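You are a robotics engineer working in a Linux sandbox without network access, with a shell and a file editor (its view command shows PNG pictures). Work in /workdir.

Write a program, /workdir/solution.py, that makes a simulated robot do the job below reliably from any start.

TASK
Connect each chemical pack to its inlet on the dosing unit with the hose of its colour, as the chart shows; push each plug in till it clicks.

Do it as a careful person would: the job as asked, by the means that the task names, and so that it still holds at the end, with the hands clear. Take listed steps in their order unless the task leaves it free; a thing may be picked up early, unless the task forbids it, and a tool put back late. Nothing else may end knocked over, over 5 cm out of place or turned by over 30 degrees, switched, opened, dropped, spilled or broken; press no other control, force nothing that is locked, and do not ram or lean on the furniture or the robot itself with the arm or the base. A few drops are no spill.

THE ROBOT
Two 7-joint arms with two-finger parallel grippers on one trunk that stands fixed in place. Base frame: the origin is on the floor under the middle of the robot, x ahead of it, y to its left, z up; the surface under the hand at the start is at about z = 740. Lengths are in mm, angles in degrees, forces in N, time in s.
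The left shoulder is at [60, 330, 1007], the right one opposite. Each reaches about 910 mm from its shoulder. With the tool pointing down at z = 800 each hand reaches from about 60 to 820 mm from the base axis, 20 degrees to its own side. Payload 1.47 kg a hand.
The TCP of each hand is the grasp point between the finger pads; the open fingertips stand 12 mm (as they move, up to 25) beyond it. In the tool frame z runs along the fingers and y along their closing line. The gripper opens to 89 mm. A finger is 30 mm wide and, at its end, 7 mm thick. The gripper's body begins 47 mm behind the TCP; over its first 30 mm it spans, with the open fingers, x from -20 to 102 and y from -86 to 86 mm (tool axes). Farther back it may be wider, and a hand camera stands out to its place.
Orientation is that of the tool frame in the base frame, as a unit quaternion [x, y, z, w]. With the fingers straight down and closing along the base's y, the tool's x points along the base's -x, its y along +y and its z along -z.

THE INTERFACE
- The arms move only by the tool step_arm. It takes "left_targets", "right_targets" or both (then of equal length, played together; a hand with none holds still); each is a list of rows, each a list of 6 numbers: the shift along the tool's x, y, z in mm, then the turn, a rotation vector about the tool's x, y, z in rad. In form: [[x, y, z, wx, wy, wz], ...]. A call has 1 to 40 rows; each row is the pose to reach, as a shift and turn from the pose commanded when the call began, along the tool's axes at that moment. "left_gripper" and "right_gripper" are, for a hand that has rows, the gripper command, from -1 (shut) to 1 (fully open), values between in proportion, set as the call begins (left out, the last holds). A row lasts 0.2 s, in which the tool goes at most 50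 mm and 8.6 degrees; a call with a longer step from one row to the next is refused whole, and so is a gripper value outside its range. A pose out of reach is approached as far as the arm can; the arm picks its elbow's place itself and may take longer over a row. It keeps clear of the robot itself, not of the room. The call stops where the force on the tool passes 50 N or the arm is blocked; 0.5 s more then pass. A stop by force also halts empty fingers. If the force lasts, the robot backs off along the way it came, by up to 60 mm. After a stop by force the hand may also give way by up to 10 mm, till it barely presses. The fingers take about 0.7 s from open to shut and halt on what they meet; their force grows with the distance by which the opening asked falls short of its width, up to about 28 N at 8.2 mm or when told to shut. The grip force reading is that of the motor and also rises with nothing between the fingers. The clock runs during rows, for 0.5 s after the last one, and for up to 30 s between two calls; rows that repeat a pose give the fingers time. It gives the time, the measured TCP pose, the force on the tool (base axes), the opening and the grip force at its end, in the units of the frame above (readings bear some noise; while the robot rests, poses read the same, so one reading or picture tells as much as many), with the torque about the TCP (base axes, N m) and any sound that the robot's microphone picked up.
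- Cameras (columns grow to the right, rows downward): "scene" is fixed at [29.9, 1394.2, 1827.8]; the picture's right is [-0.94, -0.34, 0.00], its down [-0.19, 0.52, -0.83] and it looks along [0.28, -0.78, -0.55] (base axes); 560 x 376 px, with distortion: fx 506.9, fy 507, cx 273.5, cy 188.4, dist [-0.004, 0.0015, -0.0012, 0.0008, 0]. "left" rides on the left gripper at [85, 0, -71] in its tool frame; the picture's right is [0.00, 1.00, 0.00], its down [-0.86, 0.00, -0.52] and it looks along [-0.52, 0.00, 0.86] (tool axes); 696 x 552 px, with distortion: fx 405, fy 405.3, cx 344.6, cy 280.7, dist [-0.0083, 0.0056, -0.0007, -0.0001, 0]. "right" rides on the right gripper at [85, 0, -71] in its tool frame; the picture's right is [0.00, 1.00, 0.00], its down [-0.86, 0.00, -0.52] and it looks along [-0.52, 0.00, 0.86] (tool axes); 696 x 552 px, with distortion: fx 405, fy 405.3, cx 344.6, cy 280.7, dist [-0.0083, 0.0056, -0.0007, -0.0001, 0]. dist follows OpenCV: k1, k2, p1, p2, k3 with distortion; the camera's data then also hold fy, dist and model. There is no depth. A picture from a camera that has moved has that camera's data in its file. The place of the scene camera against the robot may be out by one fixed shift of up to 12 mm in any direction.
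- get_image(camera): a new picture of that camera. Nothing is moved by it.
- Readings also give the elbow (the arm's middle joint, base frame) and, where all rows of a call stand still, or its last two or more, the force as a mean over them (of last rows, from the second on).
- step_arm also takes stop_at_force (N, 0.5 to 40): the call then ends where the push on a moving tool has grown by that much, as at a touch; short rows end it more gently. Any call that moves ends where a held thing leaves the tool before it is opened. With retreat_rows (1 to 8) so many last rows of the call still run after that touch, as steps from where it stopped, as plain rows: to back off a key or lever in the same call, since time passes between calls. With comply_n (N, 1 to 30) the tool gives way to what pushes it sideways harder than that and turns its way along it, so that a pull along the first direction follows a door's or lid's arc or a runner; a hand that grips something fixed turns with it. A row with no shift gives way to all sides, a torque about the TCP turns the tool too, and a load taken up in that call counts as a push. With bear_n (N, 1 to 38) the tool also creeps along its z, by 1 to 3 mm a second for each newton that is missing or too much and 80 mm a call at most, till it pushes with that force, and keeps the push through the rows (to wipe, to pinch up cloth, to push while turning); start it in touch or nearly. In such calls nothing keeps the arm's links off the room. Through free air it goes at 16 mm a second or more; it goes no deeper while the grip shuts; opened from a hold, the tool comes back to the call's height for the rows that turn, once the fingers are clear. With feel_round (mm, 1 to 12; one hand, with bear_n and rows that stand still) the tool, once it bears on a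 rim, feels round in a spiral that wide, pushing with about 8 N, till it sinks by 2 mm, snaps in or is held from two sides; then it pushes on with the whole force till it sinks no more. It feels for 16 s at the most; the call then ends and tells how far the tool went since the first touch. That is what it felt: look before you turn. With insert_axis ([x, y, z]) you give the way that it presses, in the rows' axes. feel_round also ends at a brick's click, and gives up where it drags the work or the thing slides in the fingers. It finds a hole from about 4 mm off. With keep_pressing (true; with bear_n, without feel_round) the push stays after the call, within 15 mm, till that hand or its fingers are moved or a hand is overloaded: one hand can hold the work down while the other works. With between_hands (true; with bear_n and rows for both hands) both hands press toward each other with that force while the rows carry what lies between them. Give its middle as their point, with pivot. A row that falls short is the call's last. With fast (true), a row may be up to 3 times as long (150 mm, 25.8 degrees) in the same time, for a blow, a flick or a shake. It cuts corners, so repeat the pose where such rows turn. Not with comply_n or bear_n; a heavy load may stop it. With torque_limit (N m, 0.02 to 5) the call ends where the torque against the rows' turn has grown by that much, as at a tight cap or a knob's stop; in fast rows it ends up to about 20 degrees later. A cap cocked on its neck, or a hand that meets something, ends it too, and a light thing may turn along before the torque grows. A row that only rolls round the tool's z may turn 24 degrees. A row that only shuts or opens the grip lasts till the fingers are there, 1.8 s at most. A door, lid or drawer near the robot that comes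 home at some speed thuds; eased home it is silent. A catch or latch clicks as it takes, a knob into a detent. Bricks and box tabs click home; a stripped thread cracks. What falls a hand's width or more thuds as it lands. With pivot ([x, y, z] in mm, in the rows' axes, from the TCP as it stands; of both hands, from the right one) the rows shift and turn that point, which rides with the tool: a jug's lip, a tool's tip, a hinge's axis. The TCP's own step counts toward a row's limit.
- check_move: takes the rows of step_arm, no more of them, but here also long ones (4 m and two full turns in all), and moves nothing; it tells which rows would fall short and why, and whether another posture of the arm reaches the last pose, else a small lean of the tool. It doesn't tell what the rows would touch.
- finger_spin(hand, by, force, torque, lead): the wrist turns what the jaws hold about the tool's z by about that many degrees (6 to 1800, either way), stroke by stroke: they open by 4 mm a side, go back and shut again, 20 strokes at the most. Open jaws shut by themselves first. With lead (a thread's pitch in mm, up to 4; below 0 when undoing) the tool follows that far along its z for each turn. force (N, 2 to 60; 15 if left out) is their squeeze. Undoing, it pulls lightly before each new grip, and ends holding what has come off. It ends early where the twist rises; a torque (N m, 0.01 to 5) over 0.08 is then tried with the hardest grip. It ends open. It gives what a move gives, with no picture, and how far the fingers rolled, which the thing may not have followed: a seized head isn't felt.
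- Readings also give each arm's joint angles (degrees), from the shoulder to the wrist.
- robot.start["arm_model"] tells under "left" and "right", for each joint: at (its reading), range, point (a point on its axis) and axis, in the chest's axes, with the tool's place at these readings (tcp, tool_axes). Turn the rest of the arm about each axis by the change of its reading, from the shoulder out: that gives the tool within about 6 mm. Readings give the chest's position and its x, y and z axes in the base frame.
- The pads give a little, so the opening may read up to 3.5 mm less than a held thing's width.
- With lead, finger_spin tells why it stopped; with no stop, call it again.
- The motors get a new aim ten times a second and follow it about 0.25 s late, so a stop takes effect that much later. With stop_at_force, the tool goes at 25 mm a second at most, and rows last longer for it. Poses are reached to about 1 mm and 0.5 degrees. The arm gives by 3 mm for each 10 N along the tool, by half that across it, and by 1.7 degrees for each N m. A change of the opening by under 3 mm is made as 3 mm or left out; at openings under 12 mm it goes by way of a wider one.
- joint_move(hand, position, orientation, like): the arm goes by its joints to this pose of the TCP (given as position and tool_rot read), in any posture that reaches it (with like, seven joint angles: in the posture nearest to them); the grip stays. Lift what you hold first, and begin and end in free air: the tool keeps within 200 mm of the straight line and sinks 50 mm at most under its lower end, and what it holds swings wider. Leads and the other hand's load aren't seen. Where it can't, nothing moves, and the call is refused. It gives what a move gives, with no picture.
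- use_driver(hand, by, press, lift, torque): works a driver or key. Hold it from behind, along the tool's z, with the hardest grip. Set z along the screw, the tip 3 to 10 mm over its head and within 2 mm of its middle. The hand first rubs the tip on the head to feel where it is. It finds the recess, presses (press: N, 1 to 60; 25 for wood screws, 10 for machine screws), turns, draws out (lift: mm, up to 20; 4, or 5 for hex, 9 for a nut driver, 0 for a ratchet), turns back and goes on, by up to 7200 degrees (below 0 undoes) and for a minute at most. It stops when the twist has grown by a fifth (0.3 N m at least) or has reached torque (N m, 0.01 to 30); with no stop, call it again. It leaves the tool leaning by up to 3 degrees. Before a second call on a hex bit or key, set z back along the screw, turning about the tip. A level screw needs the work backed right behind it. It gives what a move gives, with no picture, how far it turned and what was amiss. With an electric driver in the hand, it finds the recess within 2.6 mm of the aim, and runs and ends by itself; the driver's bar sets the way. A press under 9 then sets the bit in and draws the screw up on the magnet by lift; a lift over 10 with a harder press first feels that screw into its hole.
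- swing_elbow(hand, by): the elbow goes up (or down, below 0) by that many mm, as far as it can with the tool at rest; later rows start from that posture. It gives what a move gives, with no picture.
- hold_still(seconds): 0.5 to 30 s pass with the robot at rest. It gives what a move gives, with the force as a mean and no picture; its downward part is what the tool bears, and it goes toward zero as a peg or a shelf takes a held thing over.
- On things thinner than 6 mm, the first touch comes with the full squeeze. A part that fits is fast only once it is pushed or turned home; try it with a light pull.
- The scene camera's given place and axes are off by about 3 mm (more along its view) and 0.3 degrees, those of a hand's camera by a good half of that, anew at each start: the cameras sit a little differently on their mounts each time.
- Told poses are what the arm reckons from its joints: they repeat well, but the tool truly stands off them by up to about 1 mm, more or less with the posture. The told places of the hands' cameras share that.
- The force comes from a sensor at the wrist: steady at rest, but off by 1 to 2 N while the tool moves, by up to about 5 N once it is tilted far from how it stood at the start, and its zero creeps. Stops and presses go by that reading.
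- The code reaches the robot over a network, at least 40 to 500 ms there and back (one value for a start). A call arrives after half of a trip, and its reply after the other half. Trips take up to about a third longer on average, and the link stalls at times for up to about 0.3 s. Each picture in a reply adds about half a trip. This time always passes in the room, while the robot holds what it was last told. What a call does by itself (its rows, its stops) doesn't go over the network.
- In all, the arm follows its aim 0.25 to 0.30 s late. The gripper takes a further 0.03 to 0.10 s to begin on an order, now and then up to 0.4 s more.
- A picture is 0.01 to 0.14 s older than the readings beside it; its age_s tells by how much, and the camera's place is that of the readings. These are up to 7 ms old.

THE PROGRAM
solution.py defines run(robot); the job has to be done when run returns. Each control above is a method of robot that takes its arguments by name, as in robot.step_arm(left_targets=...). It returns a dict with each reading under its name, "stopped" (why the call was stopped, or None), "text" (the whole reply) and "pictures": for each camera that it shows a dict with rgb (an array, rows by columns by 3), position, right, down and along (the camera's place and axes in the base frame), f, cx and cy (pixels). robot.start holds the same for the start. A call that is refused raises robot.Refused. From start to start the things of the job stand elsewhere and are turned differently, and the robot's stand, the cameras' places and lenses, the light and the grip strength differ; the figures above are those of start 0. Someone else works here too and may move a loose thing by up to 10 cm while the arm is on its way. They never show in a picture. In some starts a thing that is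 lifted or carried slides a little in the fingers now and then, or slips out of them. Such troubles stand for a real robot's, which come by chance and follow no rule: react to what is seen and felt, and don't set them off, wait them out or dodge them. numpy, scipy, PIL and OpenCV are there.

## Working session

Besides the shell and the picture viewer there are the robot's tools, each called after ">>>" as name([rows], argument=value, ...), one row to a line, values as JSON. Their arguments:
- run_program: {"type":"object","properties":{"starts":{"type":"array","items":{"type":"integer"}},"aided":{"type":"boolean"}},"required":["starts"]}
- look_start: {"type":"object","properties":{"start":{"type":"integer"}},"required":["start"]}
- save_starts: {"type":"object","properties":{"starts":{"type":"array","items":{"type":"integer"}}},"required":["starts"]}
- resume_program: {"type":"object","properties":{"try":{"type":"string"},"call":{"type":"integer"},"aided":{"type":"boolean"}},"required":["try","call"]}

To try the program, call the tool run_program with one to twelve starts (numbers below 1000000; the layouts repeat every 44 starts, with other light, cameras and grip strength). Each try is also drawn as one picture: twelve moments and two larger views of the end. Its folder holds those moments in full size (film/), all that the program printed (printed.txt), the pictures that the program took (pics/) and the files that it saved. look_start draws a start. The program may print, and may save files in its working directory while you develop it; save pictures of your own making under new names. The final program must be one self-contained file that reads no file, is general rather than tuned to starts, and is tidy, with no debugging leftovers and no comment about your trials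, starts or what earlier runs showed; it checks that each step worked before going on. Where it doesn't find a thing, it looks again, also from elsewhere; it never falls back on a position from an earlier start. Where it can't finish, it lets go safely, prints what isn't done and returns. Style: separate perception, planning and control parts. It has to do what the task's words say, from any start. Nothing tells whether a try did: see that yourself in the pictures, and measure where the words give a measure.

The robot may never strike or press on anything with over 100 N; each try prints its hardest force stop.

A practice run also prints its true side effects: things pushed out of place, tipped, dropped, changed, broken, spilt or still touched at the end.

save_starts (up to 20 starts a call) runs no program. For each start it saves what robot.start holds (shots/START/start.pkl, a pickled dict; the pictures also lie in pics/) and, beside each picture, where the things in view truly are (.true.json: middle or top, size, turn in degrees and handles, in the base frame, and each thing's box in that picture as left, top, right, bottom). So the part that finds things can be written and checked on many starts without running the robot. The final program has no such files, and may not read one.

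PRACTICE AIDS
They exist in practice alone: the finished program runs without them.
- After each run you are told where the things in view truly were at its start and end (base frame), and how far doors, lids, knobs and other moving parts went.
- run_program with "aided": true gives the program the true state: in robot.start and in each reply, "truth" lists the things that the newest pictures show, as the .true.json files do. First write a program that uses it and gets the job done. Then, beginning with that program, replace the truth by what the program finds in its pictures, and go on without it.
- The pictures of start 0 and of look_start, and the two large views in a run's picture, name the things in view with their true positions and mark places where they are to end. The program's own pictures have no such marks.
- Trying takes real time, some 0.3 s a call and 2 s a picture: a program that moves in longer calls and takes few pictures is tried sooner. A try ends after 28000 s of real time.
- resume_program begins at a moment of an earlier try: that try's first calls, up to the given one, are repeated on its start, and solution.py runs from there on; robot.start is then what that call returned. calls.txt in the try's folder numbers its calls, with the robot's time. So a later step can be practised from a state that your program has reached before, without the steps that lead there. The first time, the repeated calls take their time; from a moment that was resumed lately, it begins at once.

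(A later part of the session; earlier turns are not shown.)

>>> run_program(starts=[30,31,32,33,34,35,36,37,38,39])

```text
start 30: the program ran to its end; ended at 670 s after 392 calls; force stops 0; side effects: none; picture: runs/027_start30/film.png
truly, at the start (base frame, mm): red hose middle [371.0, 144.0, 744.0]; red hose plug middle [380.0, 437.0, 749.0], turned 93.0 degrees; red hose plug middle [362.0, -149.0, 749.0], turned 20.0 degrees; blue hose middle [327.0, 146.0, 744.0]; blue hose plug middle [337.0, 439.0, 749.0], turned 169.0 degrees; blue hose plug middle [318.0, -147.0, 749.0], turned 14.0 degrees; green hose middle [496.0, 146.0, 746.0]; green hose plug middle [500.0, 437.0, 749.0], turned -175.0 degrees; green hose plug middle [429.0, -135.0, 749.0], turned -27.0 degrees; yellow hose middle [458.0, 72.0, 744.0]; yellow hose plug middle [428.0, 362.0, 749.0], turned 68.0 degrees; yellow hose plug middle [515.0, -215.0, 749.0], turned 70.0 degrees
truly, at the end (base frame, mm): red hose middle [412.0, 224.0, 763.0]; red hose plug middle [549.0, 315.0, 790.0], turned 7.0 degrees; red hose plug middle [549.0, 80.0, 790.0], turned -85.0 degrees; blue hose middle [407.0, -88.0, 765.0]; blue hose plug middle [549.0, 20.0, 790.0], turned 164.0 degrees; blue hose plug middle [550.0, -205.0, 790.0], turned 39.0 degrees; green hose middle [416.0, 55.0, 765.0]; green hose plug middle [549.0, 200.0, 790.0], turned 90.0 degrees; green hose plug middle [550.0, -95.0, 790.0], turned 89.0 degrees; yellow hose middle [412.0, 270.0, 766.0]; yellow hose plug middle [549.0, 425.0, 790.0], turned 16.0 degrees; yellow hose plug middle [549.0, 140.0, 789.0], turned 179.0 degrees; detergent pack middle [636.0, 315.0, 825.0], turned -90.0 degrees;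 sanitiser pack middle [636.0, -95.0, 825.0], turned -90.0 degrees; descaler pack middle [636.0, 425.0, 825.0], turned -90.0 degrees; rinse aid pack middle [636.0, -205.0, 825.0], turned -90.0 degrees
Trying anew: the green plug has slid too far in the fingers
All four hoses are connected; all eight plugs clicked.

start 31: the program ran to its end; ended at 812 s after 391 calls; force stops 0; side effects: none; picture: runs/027_start31/film.png
truly, at the start (base frame, mm): red hose middle [428.0, 72.0, 744.0]; red hose plug middle [418.0, 365.0, 749.0], turned 97.0 degrees; red hose plug middle [438.0, -221.0, 749.0], turned 23.0 degrees; blue hose middle [364.0, 26.0, 744.0]; blue hose plug middle [361.0, 319.0, 749.0], turned 171.0 degrees; blue hose plug middle [369.0, -267.0, 749.0], turned 17.0 degrees; green hose middle [546.0, -41.0, 744.0]; green hose plug middle [516.0, 250.0, 749.0], turned 176.0 degrees; green hose plug middle [576.0, -333.0, 749.0], turned 17.0 degrees; yellow hose middle [485.0, 109.0, 744.0]; yellow hose plug middle [486.0, 402.0, 749.0], turned 170.0 degrees; yellow hose plug middle [484.0, -184.0, 749.0], turned 28.0 degrees; detergent pack middle [685.0, 265.0, 825.0], turned -90.0 degrees
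truly, at the end (base frame, mm): red hose middle [456.0, 151.0, 764.0]; red hose plug middle [600.0, 265.0, 790.0], turned 49.0 degrees; red hose plug middle [599.0, 30.0, 790.0], turned -24.0 degrees; blue hose middle [457.0, -141.0, 764.0]; blue hose plug middle [599.0, -30.0, 790.0], turned -80.0 degrees; blue hose plug middle [600.0, -255.0, 790.0], turned 93.0 degrees; green hose middle [465.0, -2.0, 763.0]; green hose plug middle [599.0, 150.0, 790.0], turned 89.0 degrees; green hose plug middle [600.0, -145.0, 790.0], turned -88.0 degrees; yellow hose middle [462.0, 225.0, 767.0]; yellow hose plug middle [600.0, 375.0, 790.0], turned 68.0 degrees; yellow hose plug middle [599.0, 90.0, 790.0], turned -36.0 degrees; detergent pack middle [686.0, 265.0, 825.0], turned -90.0 degrees; sanitiser pack middle [686.0, -145.0, 825.0], turned -90.0 degrees; rinse aid pack middle [686.0, -255.0, 825.0], turned -90.0 degrees; descaler pack middle [686.0, 375.0, 825.0], turned -90.0 degrees
Trying anew: the green plug is hemmed in
All four hoses are connected; all eight plugs clicked.

start 32: the program ran to its end; ended at 558 s after 336 calls; force stops 0; side effects: none; picture: runs/027_start32/film.png
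truly, at the start (base frame, mm): red hose middle [379.0, -165.0, 744.0]; red hose plug middle [389.0, 128.0, 749.0], turned 93.0 degrees; red hose plug middle [370.0, -458.0, 749.0], turned 19.0 degrees; blue hose middle [362.0, 77.0, 744.0]; blue hose plug middle [373.0, 370.0, 749.0], turned 169.0 degrees; blue hose plug middle [352.0, -215.0, 749.0], turned 13.0 degrees; green hose middle [493.0, -94.0, 744.0]; green hose plug middle [522.0, 197.0, 749.0], turned 164.0 degrees; green hose plug middle [465.0, -386.0, 749.0], turned 7.0 degrees; yellow hose middle [418.0, 52.0, 744.0]; yellow hose plug middle [409.0, 345.0, 749.0], turned 172.0 degrees; yellow hose plug middle [427.0, -241.0, 749.0], turned 30.0 degrees; sanitiser pack middle [635.0, -245.0, 825.0], turned -90.0 degrees; rinse aid pack middle [635.0, -355.0, 825.0], turned -90.0 degrees
truly, at the end (base frame, mm): red hose middle [407.0, 49.0, 763.0]; red hose plug middle [550.0, 165.0, 790.0], turned -40.0 degrees; red hose plug middle [549.0, -70.0, 790.0], turned -5.0 degrees; blue hose middle [407.0, -241.0, 763.0]; blue hose plug middle [549.0, -130.0, 790.0], turned -76.0 degrees; blue hose plug middle [550.0, -355.0, 790.0], turned 92.0 degrees; green hose middle [415.0, -102.0, 763.0]; green hose plug middle [549.0, 50.0, 790.0], turned -53.0 degrees; green hose plug middle [550.0, -245.0, 790.0], turned -77.0 degrees; yellow hose middle [412.0, 124.0, 767.0]; yellow hose plug middle [550.0, 275.0, 790.0], turned 41.0 degrees; yellow hose plug middle [549.0, -10.0, 790.0], turned 22.0 degrees; detergent pack middle [636.0, 165.0, 825.0], turned -90.0 degrees; sanitiser pack middle [636.0, -245.0, 825.0], turned -90.0 degrees; descaler pack middle [636.0, 275.0, 825.0], turned -90.0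 degrees; rinse aid pack middle [636.0, -355.0, 825.0], turned -90.0 degrees
All four hoses are connected; all eight plugs clicked.

start 33: the program ran to its end; ended at 556 s after 333 calls; force stops 0; side effects: none; picture: runs/027_start33/film.png
truly, at the start (base frame, mm): red hose middle [307.0, -165.0, 746.0]; red hose plug middle [348.0, 125.0, 749.0], turned -97.0 degrees; red hose plug middle [273.0, -456.0, 749.0], turned 39.0 degrees; blue hose middle [323.0, -156.0, 744.0]; blue hose plug middle [279.0, 132.0, 749.0], turned 93.0 degrees; blue hose plug middle [341.0, -446.0, 749.0], turned 14.0 degrees; green hose middle [437.0, -7.0, 744.0]; green hose plug middle [458.0, 285.0, 749.0], turned 166.0 degrees; green hose plug middle [417.0, -299.0, 749.0], turned 8.0 degrees; yellow hose middle [344.0, -46.0, 744.0]; yellow hose plug middle [310.0, 245.0, 749.0], turned 127.0 degrees; yellow hose plug middle [377.0, -338.0, 749.0], turned 65.0 degrees; detergent pack middle [585.0, 115.0, 825.0], turned -90.0 degrees; descaler pack middle [585.0, 225.0, 825.0], turned -90.0 degrees
truly, at the end (base frame, mm): red hose middle [357.0, 3.0, 763.0]; red hose plug middle [500.0, 115.0, 790.0], turned 88.0 degrees; red hose plug middle [499.0, -120.0, 790.0], turned -123.0 degrees; blue hose middle [357.0, -291.0, 764.0]; blue hose plug middle [499.0, -180.0, 790.0], turned 144.0 degrees; blue hose plug middle [500.0, -405.0, 790.0], turned 124.0 degrees; green hose middle [365.0, -146.0, 763.0]; green hose plug middle [499.0, 0.0, 790.0], turned -24.0 degrees; green hose plug middle [500.0, -295.0, 790.0], turned -156.0 degrees; yellow hose middle [361.0, 78.0, 768.0]; yellow hose plug middle [500.0, 225.0, 790.0], turned 144.0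 degrees; yellow hose plug middle [499.0, -60.0, 790.0], turned 79.0 degrees; sanitiser pack middle [586.0, -295.0, 825.0], turned -90.0 degrees; detergent pack middle [586.0, 115.0, 825.0], turned -90.0 degrees; rinse aid pack middle [586.0, -405.0, 825.0], turned -90.0 degrees; descaler pack middle [586.0, 225.0, 825.0], turned -90.0 degrees
All four hoses are connected; all eight plugs clicked.

start 34: the program ran to its end; ended at 747 s after 422 calls; force stops 0; side effects: none; picture: runs/027_start34/film.png
truly, at the start (base frame, mm): red hose middle [453.0, 13.0, 744.0]; red hose plug middle [436.0, 306.0, 749.0], turned 98.0 degrees; red hose plug middle [470.0, -279.0, 749.0], turned 25.0 degrees; blue hose middle [382.0, 33.0, 744.0]; blue hose plug middle [380.0, 326.0, 749.0], turned 171.0 degrees; blue hose plug middle [385.0, -260.0, 749.0], turned 16.0 degrees; green hose middle [554.0, 151.0, 744.0]; green hose plug middle [567.0, 444.0, 749.0], turned 168.0 degrees; green hose plug middle [543.0, -142.0, 749.0], turned 9.0 degrees; yellow hose middle [581.0, -2.0, 744.0]; yellow hose plug middle [580.0, 290.0, 749.0], turned 170.0 degrees; yellow hose plug middle [582.0, -296.0, 749.0], turned 28.0 degrees; sanitiser pack middle [685.0, -145.0, 825.0], turned -90.0 degrees; rinse aid pack middle [685.0, -255.0, 825.0], turned -90.0 degrees
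truly, at the end (base frame, mm): red hose middle [456.0, 156.0, 764.0]; red hose plug middle [600.0, 265.0, 790.0], turned 6.0 degrees; red hose plug middle [599.0, 30.0, 790.0], turned -158.0 degrees; blue hose middle [457.0, -139.0, 764.0]; blue hose plug middle [599.0, -30.0, 790.0], turned -137.0 degrees; blue hose plug middle [600.0, -255.0, 790.0], turned 52.0 degrees; green hose middle [465.0, 4.0, 763.0]; green hose plug middle [599.0, 150.0, 790.0], turned -13.0 degrees; green hose plug middle [600.0, -145.0, 790.0], turned 155.0 degrees; yellow hose middle [463.0, 233.0, 767.0]; yellow hose plug middle [600.0, 375.0, 790.0], turned 90.0 degrees; yellow hose plug middle [599.0, 90.0, 790.0], turned 90.0 degrees; sanitiser pack middle [686.0, -145.0, 825.0], turned -90.0 degrees; detergent pack middle [686.0, 265.0, 825.0], turned -90.0 degrees; rinse aid pack middle [686.0, -255.0, 825.0], turned -90.0 degrees; descaler pack middle [686.0, 375.0, 825.0], turned -90.0 degrees
Trying anew: the yellow plug is hemmed in
Trying anew: the yellow plug is hemmed in
All four hoses are connected; all eight plugs clicked.

start 35: the program ran to its end; ended at 555 s after 322 calls; force stops 0; side effects: none; picture: runs/027_start35/film.png
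truly, at the start (base frame, mm): red hose middle [298.0, -62.0, 744.0]; red hose plug middle [320.0, 230.0, 749.0], turned 91.0 degrees; red hose plug middle [275.0, -354.0, 749.0], turned 17.0 degrees; blue hose middle [352.0, 119.0, 744.0]; blue hose plug middle [349.0, 413.0, 749.0], turned 172.0 degrees; blue hose plug middle [356.0, -173.0, 749.0], turned 16.0 degrees; green hose middle [438.0, -63.0, 744.0]; green hose plug middle [438.0, 229.0, 749.0], turned 134.0 degrees; green hose plug middle [443.0, -357.0, 749.0], turned 60.0 degrees; yellow hose middle [409.0, 16.0, 744.0]; yellow hose plug middle [425.0, 309.0, 749.0], turned 102.0 degrees; yellow hose plug middle [399.0, -277.0, 749.0], turned 62.0 degrees; sanitiser pack middle [585.0, -195.0, 825.0], turned -90.0 degrees
truly, at the end (base frame, mm): red hose middle [357.0, 102.0, 762.0]; red hose plug middle [500.0, 215.0, 790.0], turned -24.0 degrees; red hose plug middle [499.0, -20.0, 790.0], turned 91.0 degrees; blue hose middle [369.0, -150.0, 767.0]; blue hose plug middle [499.0, -80.0, 790.0], turned -78.0 degrees; blue hose plug middle [500.0, -305.0, 790.0], turned 179.0 degrees; green hose middle [370.0, -72.0, 765.0]; green hose plug middle [499.0, 100.0, 790.0], turned -70.0 degrees; green hose plug middle [500.0, -195.0, 790.0], turned 100.0 degrees; yellow hose middle [361.0, 178.0, 768.0]; yellow hose plug middle [499.0, 325.0, 790.0], turned 1.0 degrees; yellow hose plug middle [499.0, 40.0, 790.0], turned 129.0 degrees; sanitiser pack middle [586.0, -195.0, 825.0], turned -90.0 degrees; detergent pack middle [586.0, 215.0, 825.0], turned -90.0 degrees; rinse aid pack middle [586.0, -305.0, 825.0], turned -90.0 degrees; descaler pack middle [586.0, 325.0, 825.0], turned -90.0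 degrees
All four hoses are connected; all eight plugs clicked.

start 36: the program ran to its end; ended at 615 s after 348 calls; force stops 0; side effects: none; picture: runs/027_start36/film.png
truly, at the start (base frame, mm): red hose middle [386.0, -75.0, 748.0]; red hose plug middle [182.0, 107.0, 722.0], turned 42.0 degrees; red hose plug middle [469.0, -335.0, 749.0], turned 179.0 degrees; blue hose middle [268.0, 31.0, 744.0]; blue hose plug middle [279.0, 324.0, 749.0], turned 159.0 degrees; blue hose plug middle [258.0, -262.0, 749.0], turned 24.0 degrees; green hose middle [435.0, 67.0, 744.0]; green hose plug middle [473.0, 358.0, 749.0], turned 146.0 degrees; green hose plug middle [416.0, -225.0, 749.0], turned 49.0 degrees; yellow hose middle [391.0, 148.0, 744.0]; yellow hose plug middle [428.0, 438.0, 749.0], turned 155.0 degrees; yellow hose plug middle [355.0, -143.0, 749.0], turned 31.0 degrees; sanitiser pack middle [585.0, -145.0, 825.0], turned -90.0 degrees; rinse aid pack middle [585.0, -255.0, 825.0], turned -90.0 degrees
truly, at the end (base frame, mm): red hose middle [355.0, 145.0, 764.0]; red hose plug middle [499.0, 265.0, 790.0], turned -90.0 degrees; red hose plug middle [499.0, 30.0, 790.0], turned -90.0 degrees; blue hose middle [357.0, -142.0, 764.0]; blue hose plug middle [499.0, -30.0, 790.0], turned -94.0 degrees; blue hose plug middle [500.0, -255.0, 790.0], turned -145.0 degrees; green hose middle [365.0, 1.0, 764.0]; green hose plug middle [499.0, 150.0, 790.0], turned 64.0 degrees; green hose plug middle [500.0, -145.0, 790.0], turned 160.0 degrees; yellow hose middle [361.0, 230.0, 767.0]; yellow hose plug middle [499.0, 375.0, 790.0], turned 90.0 degrees; yellow hose plug middle [499.0, 90.0, 790.0], turned 156.0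 degrees; detergent pack middle [586.0, 265.0, 825.0], turned -90.0 degrees; sanitiser pack middle [586.0, -145.0, 825.0], turned -90.0 degrees; descaler pack middle [586.0, 375.0, 825.0], turned -90.0 degrees; rinse aid pack middle [586.0, -255.0, 825.0], turned -90.0 degrees
All four hoses are connected; all eight plugs clicked.

start 37: the program ran to its end; ended at 680 s after 354 calls; force stops 0; side effects: none; picture: runs/027_start37/film.png
truly, at the start (base frame, mm): red hose middle [419.0, -153.0, 744.0]; red hose plug middle [434.0, 140.0, 749.0], turned 92.0 degrees; red hose plug middle [403.0, -446.0, 749.0], turned 18.0 degrees; blue hose middle [375.0, 56.0, 744.0]; blue hose plug middle [359.0, 348.0, 749.0], turned 174.0 degrees; blue hose plug middle [391.0, -237.0, 749.0], turned 19.0 degrees; green hose middle [562.0, -129.0, 744.0]; green hose plug middle [545.0, 164.0, 749.0], turned 173.0 degrees; green hose plug middle [579.0, -421.0, 749.0], turned 16.0 degrees; yellow hose middle [457.0, -11.0, 744.0]; yellow hose plug middle [435.0, 281.0, 749.0], turned 174.0 degrees; yellow hose plug middle [478.0, -303.0, 749.0], turned 32.0 degrees
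truly, at the end (base frame, mm): red hose middle [456.0, 49.0, 763.0]; red hose plug middle [600.0, 165.0, 790.0], turned -39.0 degrees; red hose plug middle [599.0, -70.0, 790.0], turned 27.0 degrees; blue hose middle [457.0, -241.0, 764.0]; blue hose plug middle [599.0, -130.0, 790.0], turned -82.0 degrees; blue hose plug middle [600.0, -355.0, 790.0], turned 90.0 degrees; green hose middle [465.0, -101.0, 762.0]; green hose plug middle [599.0, 50.0, 790.0], turned -22.0 degrees; green hose plug middle [600.0, -244.0, 790.0], turned 164.0 degrees; yellow hose middle [462.0, 125.0, 767.0]; yellow hose plug middle [600.0, 275.0, 790.0], turned -22.0 degrees; yellow hose plug middle [599.0, -10.0, 790.0], turned -42.0 degrees; detergent pack middle [686.0, 165.0, 825.0], turned -90.0 degrees; sanitiser pack middle [686.0, -245.0, 825.0], turned -90.0 degrees; descaler pack middle [686.0, 275.0, 825.0], turned -90.0 degrees; rinse aid pack middle [686.0, -355.0, 825.0], turned -90.0 degrees
All four hoses are connected; all eight plugs clicked.

start 38: the program ran to its end; ended at 705 s after 375 calls; force stops 0; side effects: none; picture: runs/027_start38/film.png
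truly, at the start (base frame, mm): red hose middle [353.0, -65.0, 744.0]; red hose plug middle [356.0, 228.0, 749.0], turned 138.0 degrees; red hose plug middle [350.0, -358.0, 749.0], turned 21.0 degrees; blue hose middle [314.0, 44.0, 744.0]; blue hose plug middle [342.0, 336.0, 749.0], turned 166.0 degrees; blue hose plug middle [287.0, -248.0, 749.0], turned 10.0 degrees; green hose middle [461.0, -65.0, 750.0]; green hose plug middle [487.0, 226.0, 749.0], turned 142.0 degrees; green hose plug middle [460.0, -356.0, 749.0], turned -115.0 degrees; yellow hose middle [404.0, 171.0, 744.0]; yellow hose plug middle [349.0, 459.0, 749.0], turned 139.0 degrees; yellow hose plug middle [452.0, -119.0, 749.0], turned 7.0 degrees; sanitiser pack middle [585.0, -145.0, 825.0], turned -90.0 degrees; rinse aid pack middle [585.0, -255.0, 825.0], turned -90.0 degrees; detergent pack middle [585.0, 265.0, 825.0], turned -90.0 degrees
truly, at the end (base frame, mm): red hose middle [357.0, 154.0, 763.0]; red hose plug middle [500.0, 265.0, 790.0], turned -84.0 degrees; red hose plug middle [499.0, 30.0, 790.0], turned 149.0 degrees; blue hose middle [357.0, -141.0, 764.0]; blue hose plug middle [499.0, -30.0, 790.0], turned 153.0 degrees; blue hose plug middle [500.0, -255.0, 790.0], turned 143.0 degrees; green hose middle [365.0, 4.0, 764.0]; green hose plug middle [499.0, 150.0, 790.0], turned 69.0 degrees; green hose plug middle [500.0, -145.0, 790.0], turned 166.0 degrees; yellow hose middle [361.0, 229.0, 767.0]; yellow hose plug middle [499.0, 375.0, 790.0], turned -122.0 degrees; yellow hose plug middle [499.0, 90.0, 790.0], turned -90.0 degrees; detergent pack middle [586.0, 265.0, 825.0], turned -90.0 degrees; sanitiser pack middle [586.0, -145.0, 825.0], turned -90.0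 degrees; rinse aid pack middle [586.0, -255.0, 825.0], turned -90.0 degrees; descaler pack middle [586.0, 375.0, 825.0], turned -90.0 degrees
All four hoses are connected; all eight plugs clicked.

start 39: the program ran to its end; ended at 618 s after 349 calls; force stops 0; side effects: none; picture: runs/027_start39/film.png
truly, at the start (base frame, mm): red hose middle [303.0, -194.0, 744.0]; red hose plug middle [316.0, 99.0, 749.0], turned 84.0 degrees; red hose plug middle [294.0, -487.0, 749.0], turned 96.0 degrees; blue hose middle [337.0, -175.0, 746.0]; blue hose plug middle [291.0, 112.0, 750.0], turned 11.0 degrees; blue hose plug middle [335.0, -467.0, 749.0], turned 180.0 degrees; green hose middle [455.0, -190.0, 744.0]; green hose plug middle [478.0, 102.0, 749.0], turned 166.0 degrees; green hose plug middle [433.0, -483.0, 749.0], turned 8.0 degrees; yellow hose middle [342.0, -86.0, 746.0]; yellow hose plug middle [398.0, 202.0, 749.0], turned -15.0 degrees; yellow hose plug middle [310.0, -377.0, 749.0], turned 177.0 degrees; detergent pack middle [585.0, 115.0, 825.0], turned -90.0 degrees; descaler pack middle [585.0, 225.0, 825.0], turned -90.0 degrees
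truly, at the end (base frame, mm): red hose middle [357.0, 2.0, 763.0]; red hose plug middle [500.0, 115.0, 790.0], turned -82.0 degrees; red hose plug middle [499.0, -120.0, 790.0], turned -164.0 degrees; blue hose middle [357.0, -294.0, 764.0]; blue hose plug middle [499.0, -180.0, 790.0], turned -10.0 degrees; blue hose plug middle [500.0, -405.0, 790.0], turned 89.0 degrees; green hose middle [367.0, -141.0, 762.0]; green hose plug middle [498.0, 0.0, 790.0], turned -88.0 degrees; green hose plug middle [500.0, -295.0, 790.0], turned 117.0 degrees; yellow hose middle [361.0, 80.0, 767.0]; yellow hose plug middle [500.0, 225.0, 790.0], turned -43.0 degrees; yellow hose plug middle [499.0, -60.0, 790.0], turned -39.0 degrees; sanitiser pack middle [586.0, -295.0, 825.0], turned -90.0 degrees; detergent pack middle [586.0, 115.0, 825.0], turned -90.0 degrees; descaler pack middle [586.0, 225.0, 825.0], turned -90.0 degrees; rinse aid pack middle [586.0, -405.0, 825.0], turned -90.0 degrees
All four hoses are connected; all eight plugs clicked.
```

>>> run_program(starts=[40,41,42,43])

```text
start 40: the program ran to its end; ended at 791 s after 417 calls; force stops 0; side effects: none; picture: runs/028_start40/film.png
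truly, at the start (base frame, mm): red hose middle [335.0, -145.0, 747.0]; red hose plug middle [341.0, 147.0, 749.0], turned -96.0 degrees; red hose plug middle [329.0, -437.0, 749.0], turned 160.0 degrees; blue hose middle [318.0, 18.0, 745.0]; blue hose plug middle [303.0, 309.0, 749.0], turned 167.0 degrees; blue hose plug middle [367.0, -269.0, 749.0], turned 105.0 degrees; green hose middle [431.0, -161.0, 744.0]; green hose plug middle [421.0, 132.0, 749.0], turned 173.0 degrees; green hose plug middle [442.0, -454.0, 749.0], turned 13.0 degrees; yellow hose middle [395.0, -67.0, 744.0]; yellow hose plug middle [415.0, 225.0, 749.0], turned 125.0 degrees; yellow hose plug middle [375.0, -359.0, 749.0], turned 87.0 degrees; sanitiser pack middle [585.0, -295.0, 825.0], turned -90.0 degrees; detergent pack middle [585.0, 115.0, 825.0], turned -90.0 degrees
truly, at the end (base frame, mm): red hose middle [362.0, 23.0, 764.0]; red hose plug middle [500.0, 115.0, 790.0], turned -23.0 degrees; red hose plug middle [499.0, -120.0, 790.0], turned -107.0 degrees; blue hose middle [357.0, -291.0, 763.0]; blue hose plug middle [499.0, -180.0, 790.0], turned 58.0 degrees; blue hose plug middle [500.0, -405.0, 790.0], turned -23.0 degrees; green hose middle [365.0, -149.0, 766.0]; green hose plug middle [499.0, 0.0, 790.0], turned 91.0 degrees; green hose plug middle [500.0, -295.0, 790.0], turned 91.0 degrees; yellow hose middle [363.0, 71.0, 766.0]; yellow hose plug middle [500.0, 225.0, 790.0], turned -41.0 degrees; yellow hose plug middle [499.0, -60.0, 790.0], turned -45.0 degrees; detergent pack middle [586.0, 115.0, 825.0], turned -90.0 degrees; sanitiser pack middle [586.0, -295.0, 825.0], turned -90.0 degrees; descaler pack middle [586.0, 225.0, 825.0], turned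 -90.0 degrees; rinse aid pack middle [586.0, -405.0, 825.0], turned -90.0 degrees
All four hoses are connected; all eight plugs clicked.

start 41: the program ran to its end; ended at 722 s after 394 calls; force stops 0; side effects: none; picture: runs/028_start41/film.png
truly, at the start (base frame, mm): red hose middle [480.0, -92.0, 744.0]; red hose plug middle [458.0, 197.0, 749.0], turned 143.0 degrees; red hose plug middle [450.0, -382.0, 749.0], turned 71.0 degrees; blue hose middle [302.0, 127.0, 744.0]; blue hose plug middle [349.0, 417.0, 749.0], turned 161.0 degrees; blue hose plug middle [256.0, -162.0, 749.0], turned 7.0 degrees; green hose middle [440.0, 12.0, 750.0]; green hose plug middle [469.0, 302.0, 749.0], turned 176.0 degrees; green hose plug middle [413.0, -280.0, 750.0], turned -10.0 degrees; yellow hose middle [418.0, 117.0, 744.0]; yellow hose plug middle [412.0, 409.0, 749.0], turned 157.0 degrees; yellow hose plug middle [470.0, -166.0, 749.0], turned 176.0 degrees; detergent pack middle [585.0, 215.0, 825.0], turned -90.0 degrees; sanitiser pack middle [585.0, -195.0, 825.0], turned -90.0 degrees
truly, at the end (base frame, mm): red hose middle [357.0, 106.0, 763.0]; red hose plug middle [500.0, 215.0, 790.0], turned 43.0 degrees; red hose plug middle [499.0, -20.0, 790.0], turned -55.0 degrees; blue hose middle [357.0, -191.0, 764.0]; blue hose plug middle [499.0, -80.0, 790.0], turned -101.0 degrees; blue hose plug middle [500.0, -305.0, 790.0], turned 163.0 degrees; green hose middle [362.0, -43.0, 768.0]; green hose plug middle [499.0, 100.0, 790.0], turned 1.0 degrees; green hose plug middle [500.0, -195.0, 790.0], turned 23.0 degrees; yellow hose middle [362.0, 183.0, 765.0]; yellow hose plug middle [500.0, 325.0, 790.0], turned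 -23.0 degrees; yellow hose plug middle [499.0, 40.0, 790.0], turned -91.0 degrees; detergent pack middle [586.0, 215.0, 825.0], turned -90.0 degrees; sanitiser pack middle [586.0, -195.0, 825.0], turned -90.0 degrees; descaler pack middle [586.0, 325.0, 825.0], turned -90.0 degrees; rinse aid pack middle [586.0, -305.0, 825.0], turned -90.0 degrees
All four hoses are connected; all eight plugs clicked.

start 42: the program ran to its end; ended at 668 s after 366 calls; force stops 0; side effects: none; picture: runs/028_start42/film.png
truly, at the start (base frame, mm): red hose middle [410.0, -107.0, 745.0]; red hose plug middle [353.0, 180.0, 749.0], turned -80.0 degrees; red hose plug middle [471.0, -393.0, 749.0], turned 63.0 degrees; blue hose middle [378.0, 217.0, 744.0]; blue hose plug middle [431.0, 506.0, 749.0], turned 115.0 degrees; blue hose plug middle [328.0, -71.0, 749.0], turned 59.0 degrees; green hose middle [455.0, -4.0, 745.0]; green hose plug middle [499.0, 283.0, 749.0], turned 172.0 degrees; green hose plug middle [362.0, -280.0, 749.0], turned -110.0 degrees; yellow hose middle [449.0, 64.0, 745.0]; yellow hose plug middle [497.0, 353.0, 749.0], turned 55.0 degrees; yellow hose plug middle [373.0, -218.0, 749.0], turned -115.0 degrees; sanitiser pack middle [635.0, -145.0, 825.0], turned -90.0 degrees; rinse aid pack middle [635.0, -255.0, 825.0], turned -90.0 degrees
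truly, at the end (base frame, mm): red hose middle [405.0, 150.0, 769.0]; red hose plug middle [550.0, 265.0, 790.0], turned -89.0 degrees; red hose plug middle [549.0, 30.0, 790.0], turned -90.0 degrees; blue hose middle [419.0, -100.0, 766.0]; blue hose plug middle [549.0, -30.0, 790.0], turned -50.0 degrees; blue hose plug middle [550.0, -255.0, 790.0], turned 27.0 degrees; green hose middle [421.0, -23.0, 764.0]; green hose plug middle [549.0, 150.0, 790.0], turned -1.0 degrees; green hose plug middle [550.0, -145.0, 790.0], turned -154.0 degrees; yellow hose middle [412.0, 228.0, 763.0]; yellow hose plug middle [550.0, 375.0, 790.0], turned -41.0 degrees; yellow hose plug middle [549.0, 90.0, 790.0], turned -136.0 degrees; sanitiser pack middle [636.0, -145.0, 825.0], turned -90.0 degrees; detergent pack middle [636.0, 265.0, 825.0], turned -90.0 degrees; descaler pack middle [636.0, 375.0, 825.0], turned -90.0 degrees; rinse aid pack middle [636.0, -255.0, 825.0], turned -90.0 degrees
All four hoses are connected; all eight plugs clicked.

start 43: the program ran to its end; ended at 574 s after 311 calls; force stops 0; side effects: none; picture: runs/028_start43/film.png
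truly, at the start (base frame, mm): red hose middle [380.0, -55.0, 744.0]; red hose plug middle [330.0, 231.0, 749.0], turned 156.0 degrees; red hose plug middle [376.0, -346.0, 749.0], turned 32.0 degrees; blue hose middle [300.0, 133.0, 744.0]; blue hose plug middle [342.0, 423.0, 749.0], turned 161.0 degrees; blue hose plug middle [260.0, -157.0, 749.0], turned 11.0 degrees; green hose middle [422.0, 52.0, 744.0]; green hose plug middle [411.0, 344.0, 749.0], turned 137.0 degrees; green hose plug middle [421.0, -241.0, 749.0], turned 5.0 degrees; yellow hose middle [449.0, 152.0, 746.0]; yellow hose plug middle [480.0, 439.0, 749.0], turned 178.0 degrees; yellow hose plug middle [354.0, -122.0, 749.0], turned -115.0 degrees; detergent pack middle [585.0, 265.0, 825.0], turned -90.0 degrees; sanitiser pack middle [585.0, -145.0, 825.0], turned -90.0 degrees
truly, at the end (base frame, mm): red hose middle [357.0, 150.0, 762.0]; red hose plug middle [500.0, 265.0, 790.0], turned -119.0 degrees; red hose plug middle [499.0, 30.0, 790.0], turned 23.0 degrees; blue hose middle [357.0, -141.0, 764.0]; blue hose plug middle [499.0, -30.0, 790.0], turned -141.0 degrees; blue hose plug middle [500.0, -255.0, 790.0], turned -171.0 degrees; green hose middle [365.0, 4.0, 763.0]; green hose plug middle [499.0, 150.0, 790.0], turned 68.0 degrees; green hose plug middle [500.0, -145.0, 790.0], turned 164.0 degrees; yellow hose middle [361.0, 228.0, 768.0]; yellow hose plug middle [500.0, 375.0, 790.0], turned 70.0 degrees; yellow hose plug middle [499.0, 90.0, 790.0], turned 27.0 degrees; detergent pack middle [586.0, 265.0, 825.0], turned -90.0 degrees; sanitiser pack middle [586.0, -145.0, 825.0], turned -90.0 degrees; descaler pack middle [586.0, 375.0, 825.0], turned -90.0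 degrees; rinse aid pack middle [586.0, -255.0, 825.0], turned -90.0 degrees
All four hoses are connected; all eight plugs clicked.
```

View /workdir/runs/027_start30/film.png

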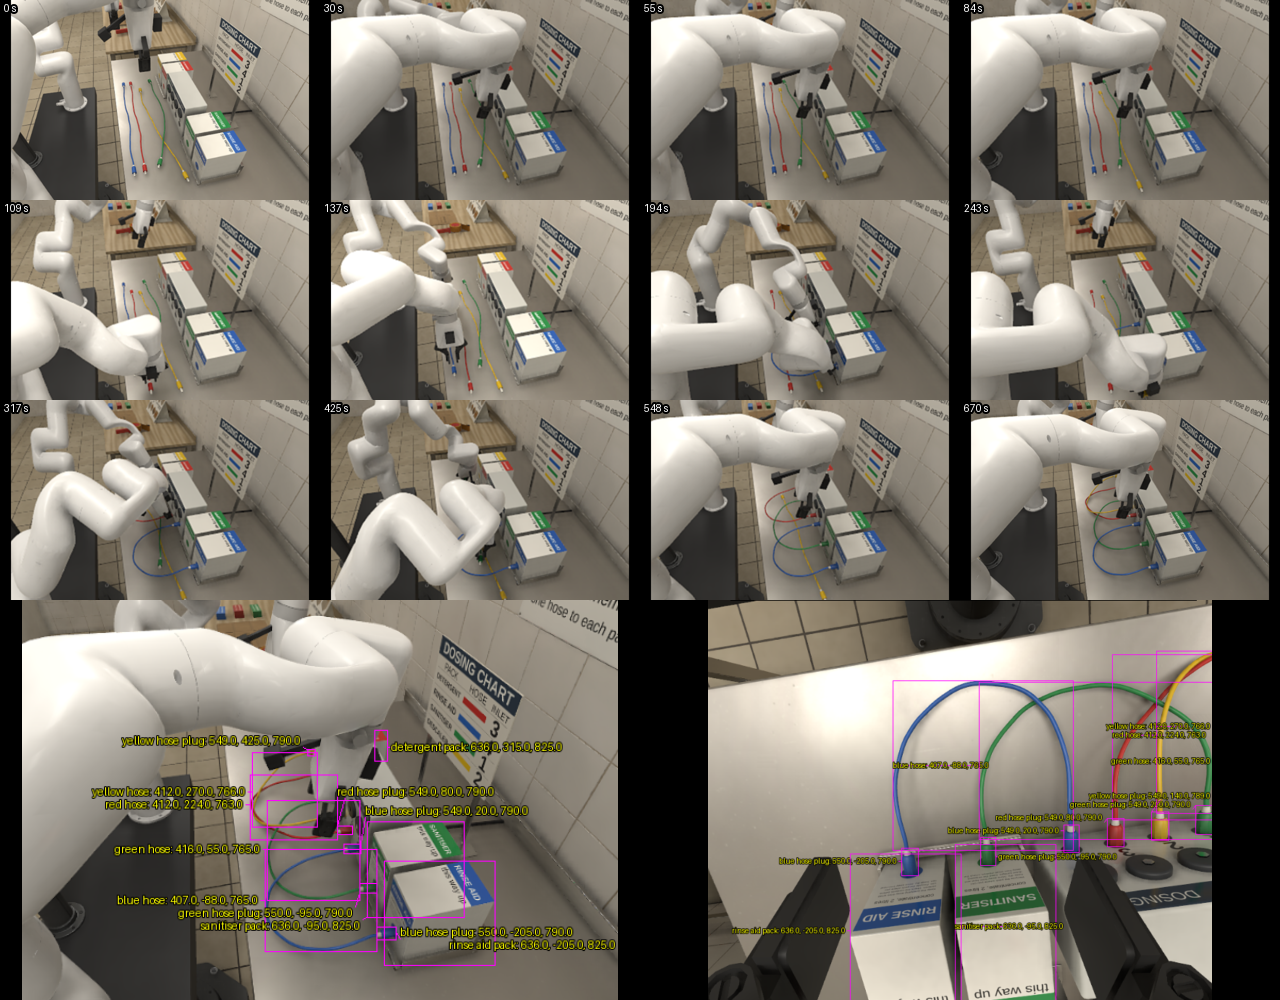

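```bash
cd /workdir && ls runs/027_start39 runs/027_start39/pics | head -30; ls runs/027_start39/pics/*.png | wc -l; for s in 30 31 32 33 34 35 36 37 38 39; do echo $s $(grep -c -i "snap\|click" runs/027_start$s/calls.txt) $(grep -c -i "thud" runs/027_start$s/calls.txt) $(grep -c -i "pop" runs/027_start$s/calls.txt); done; head -5 runs/027_start39/calls.txt | cut -c1-200
```

```text
runs/027_start39:
calls.txt
film
film.png
pics
printed.txt
solution.py

runs/027_start39/pics:
000_left.json
000_left.png
000_right.json
000_right.png
000_scene.json
000_scene.png
002_left.json
002_left.png
003_right.json
003_right.png
005_left.json
005_left.png
006_right.json
006_right.png
009_left.json
009_left.png
010_right.json
010_right.png
012_left.json
012_left.png
013_right.json
65
30 0 0 0
31 0 0 0
32 0 0 0
33 0 0 0
34 0 0 0
35 0 0 0
36 0 0 0
37 0 0 0
38 0 0 0
39 0 0 0
1 2.2 s step_arm
2 2.4 s get_image
3 2.6 s get_image
4 4.3 s step_arm
5 4.4 s get_image
```

View /workdir/runs/028_start42/film.png

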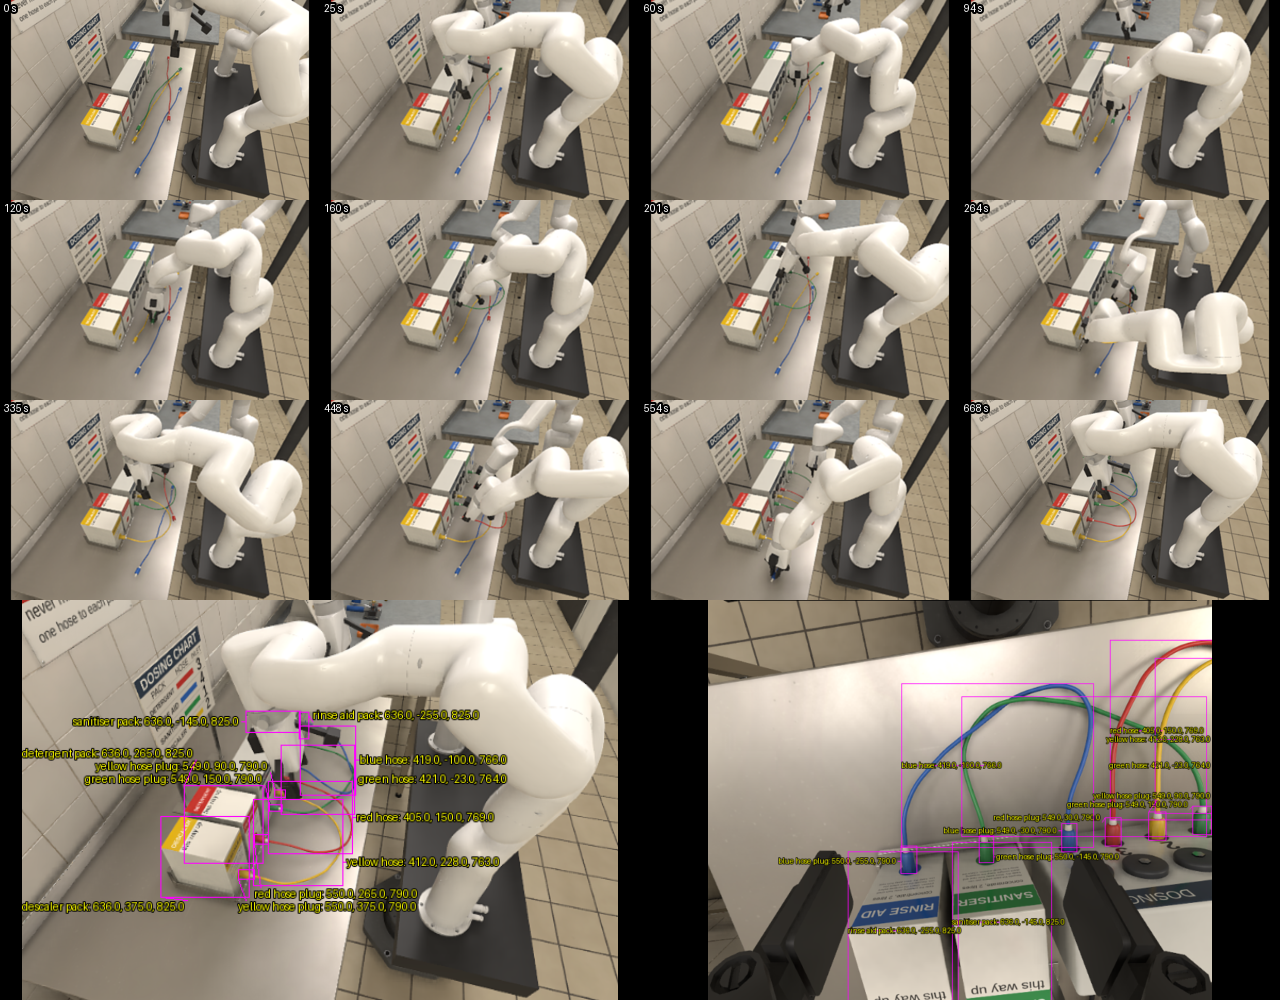

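```bash
cd /workdir && md5sum solution.py runs/027_start30/solution.py runs/028_start43/solution.py && tail -20 solution.py && cat runs/02[78]*/printed.txt | sort | uniq -c
```

```text
6cbd5856c4dd5be59fd86786c9561f73  solution.py
6cbd5856c4dd5be59fd86786c9561f73  runs/027_start30/solution.py
6cbd5856c4dd5be59fd86786c9561f73  runs/028_start43/solution.py
                print("Trying anew:", trouble)
                self.make_safe()
                if isinstance(trouble, FellShort):
                    for hand in HANDS:
                        self.unwind(hand)


def run(robot):
    job = Job(robot)
    try:
        job.work()
    except (Trouble, ValueError) as trouble:
        print("Stopped:", trouble)
    job.stand_back()
    if job.done():
        print("All four hoses are connected; all eight plugs clicked.")
    elif job.planner is None:
        print("Not done: no hose is connected.")
    else:
        print("Not done:", ", ".join(f"the {s.colour} hose at its {s.kind}" for s in job.station.sockets if s.state != "clicked"))
     14 All four hoses are connected; all eight plugs clicked.
      1 Trying anew: the green plug has slid too far in the fingers
      1 Trying anew: the green plug is hemmed in
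      2 Trying anew: the yellow plug is hemmed in
```

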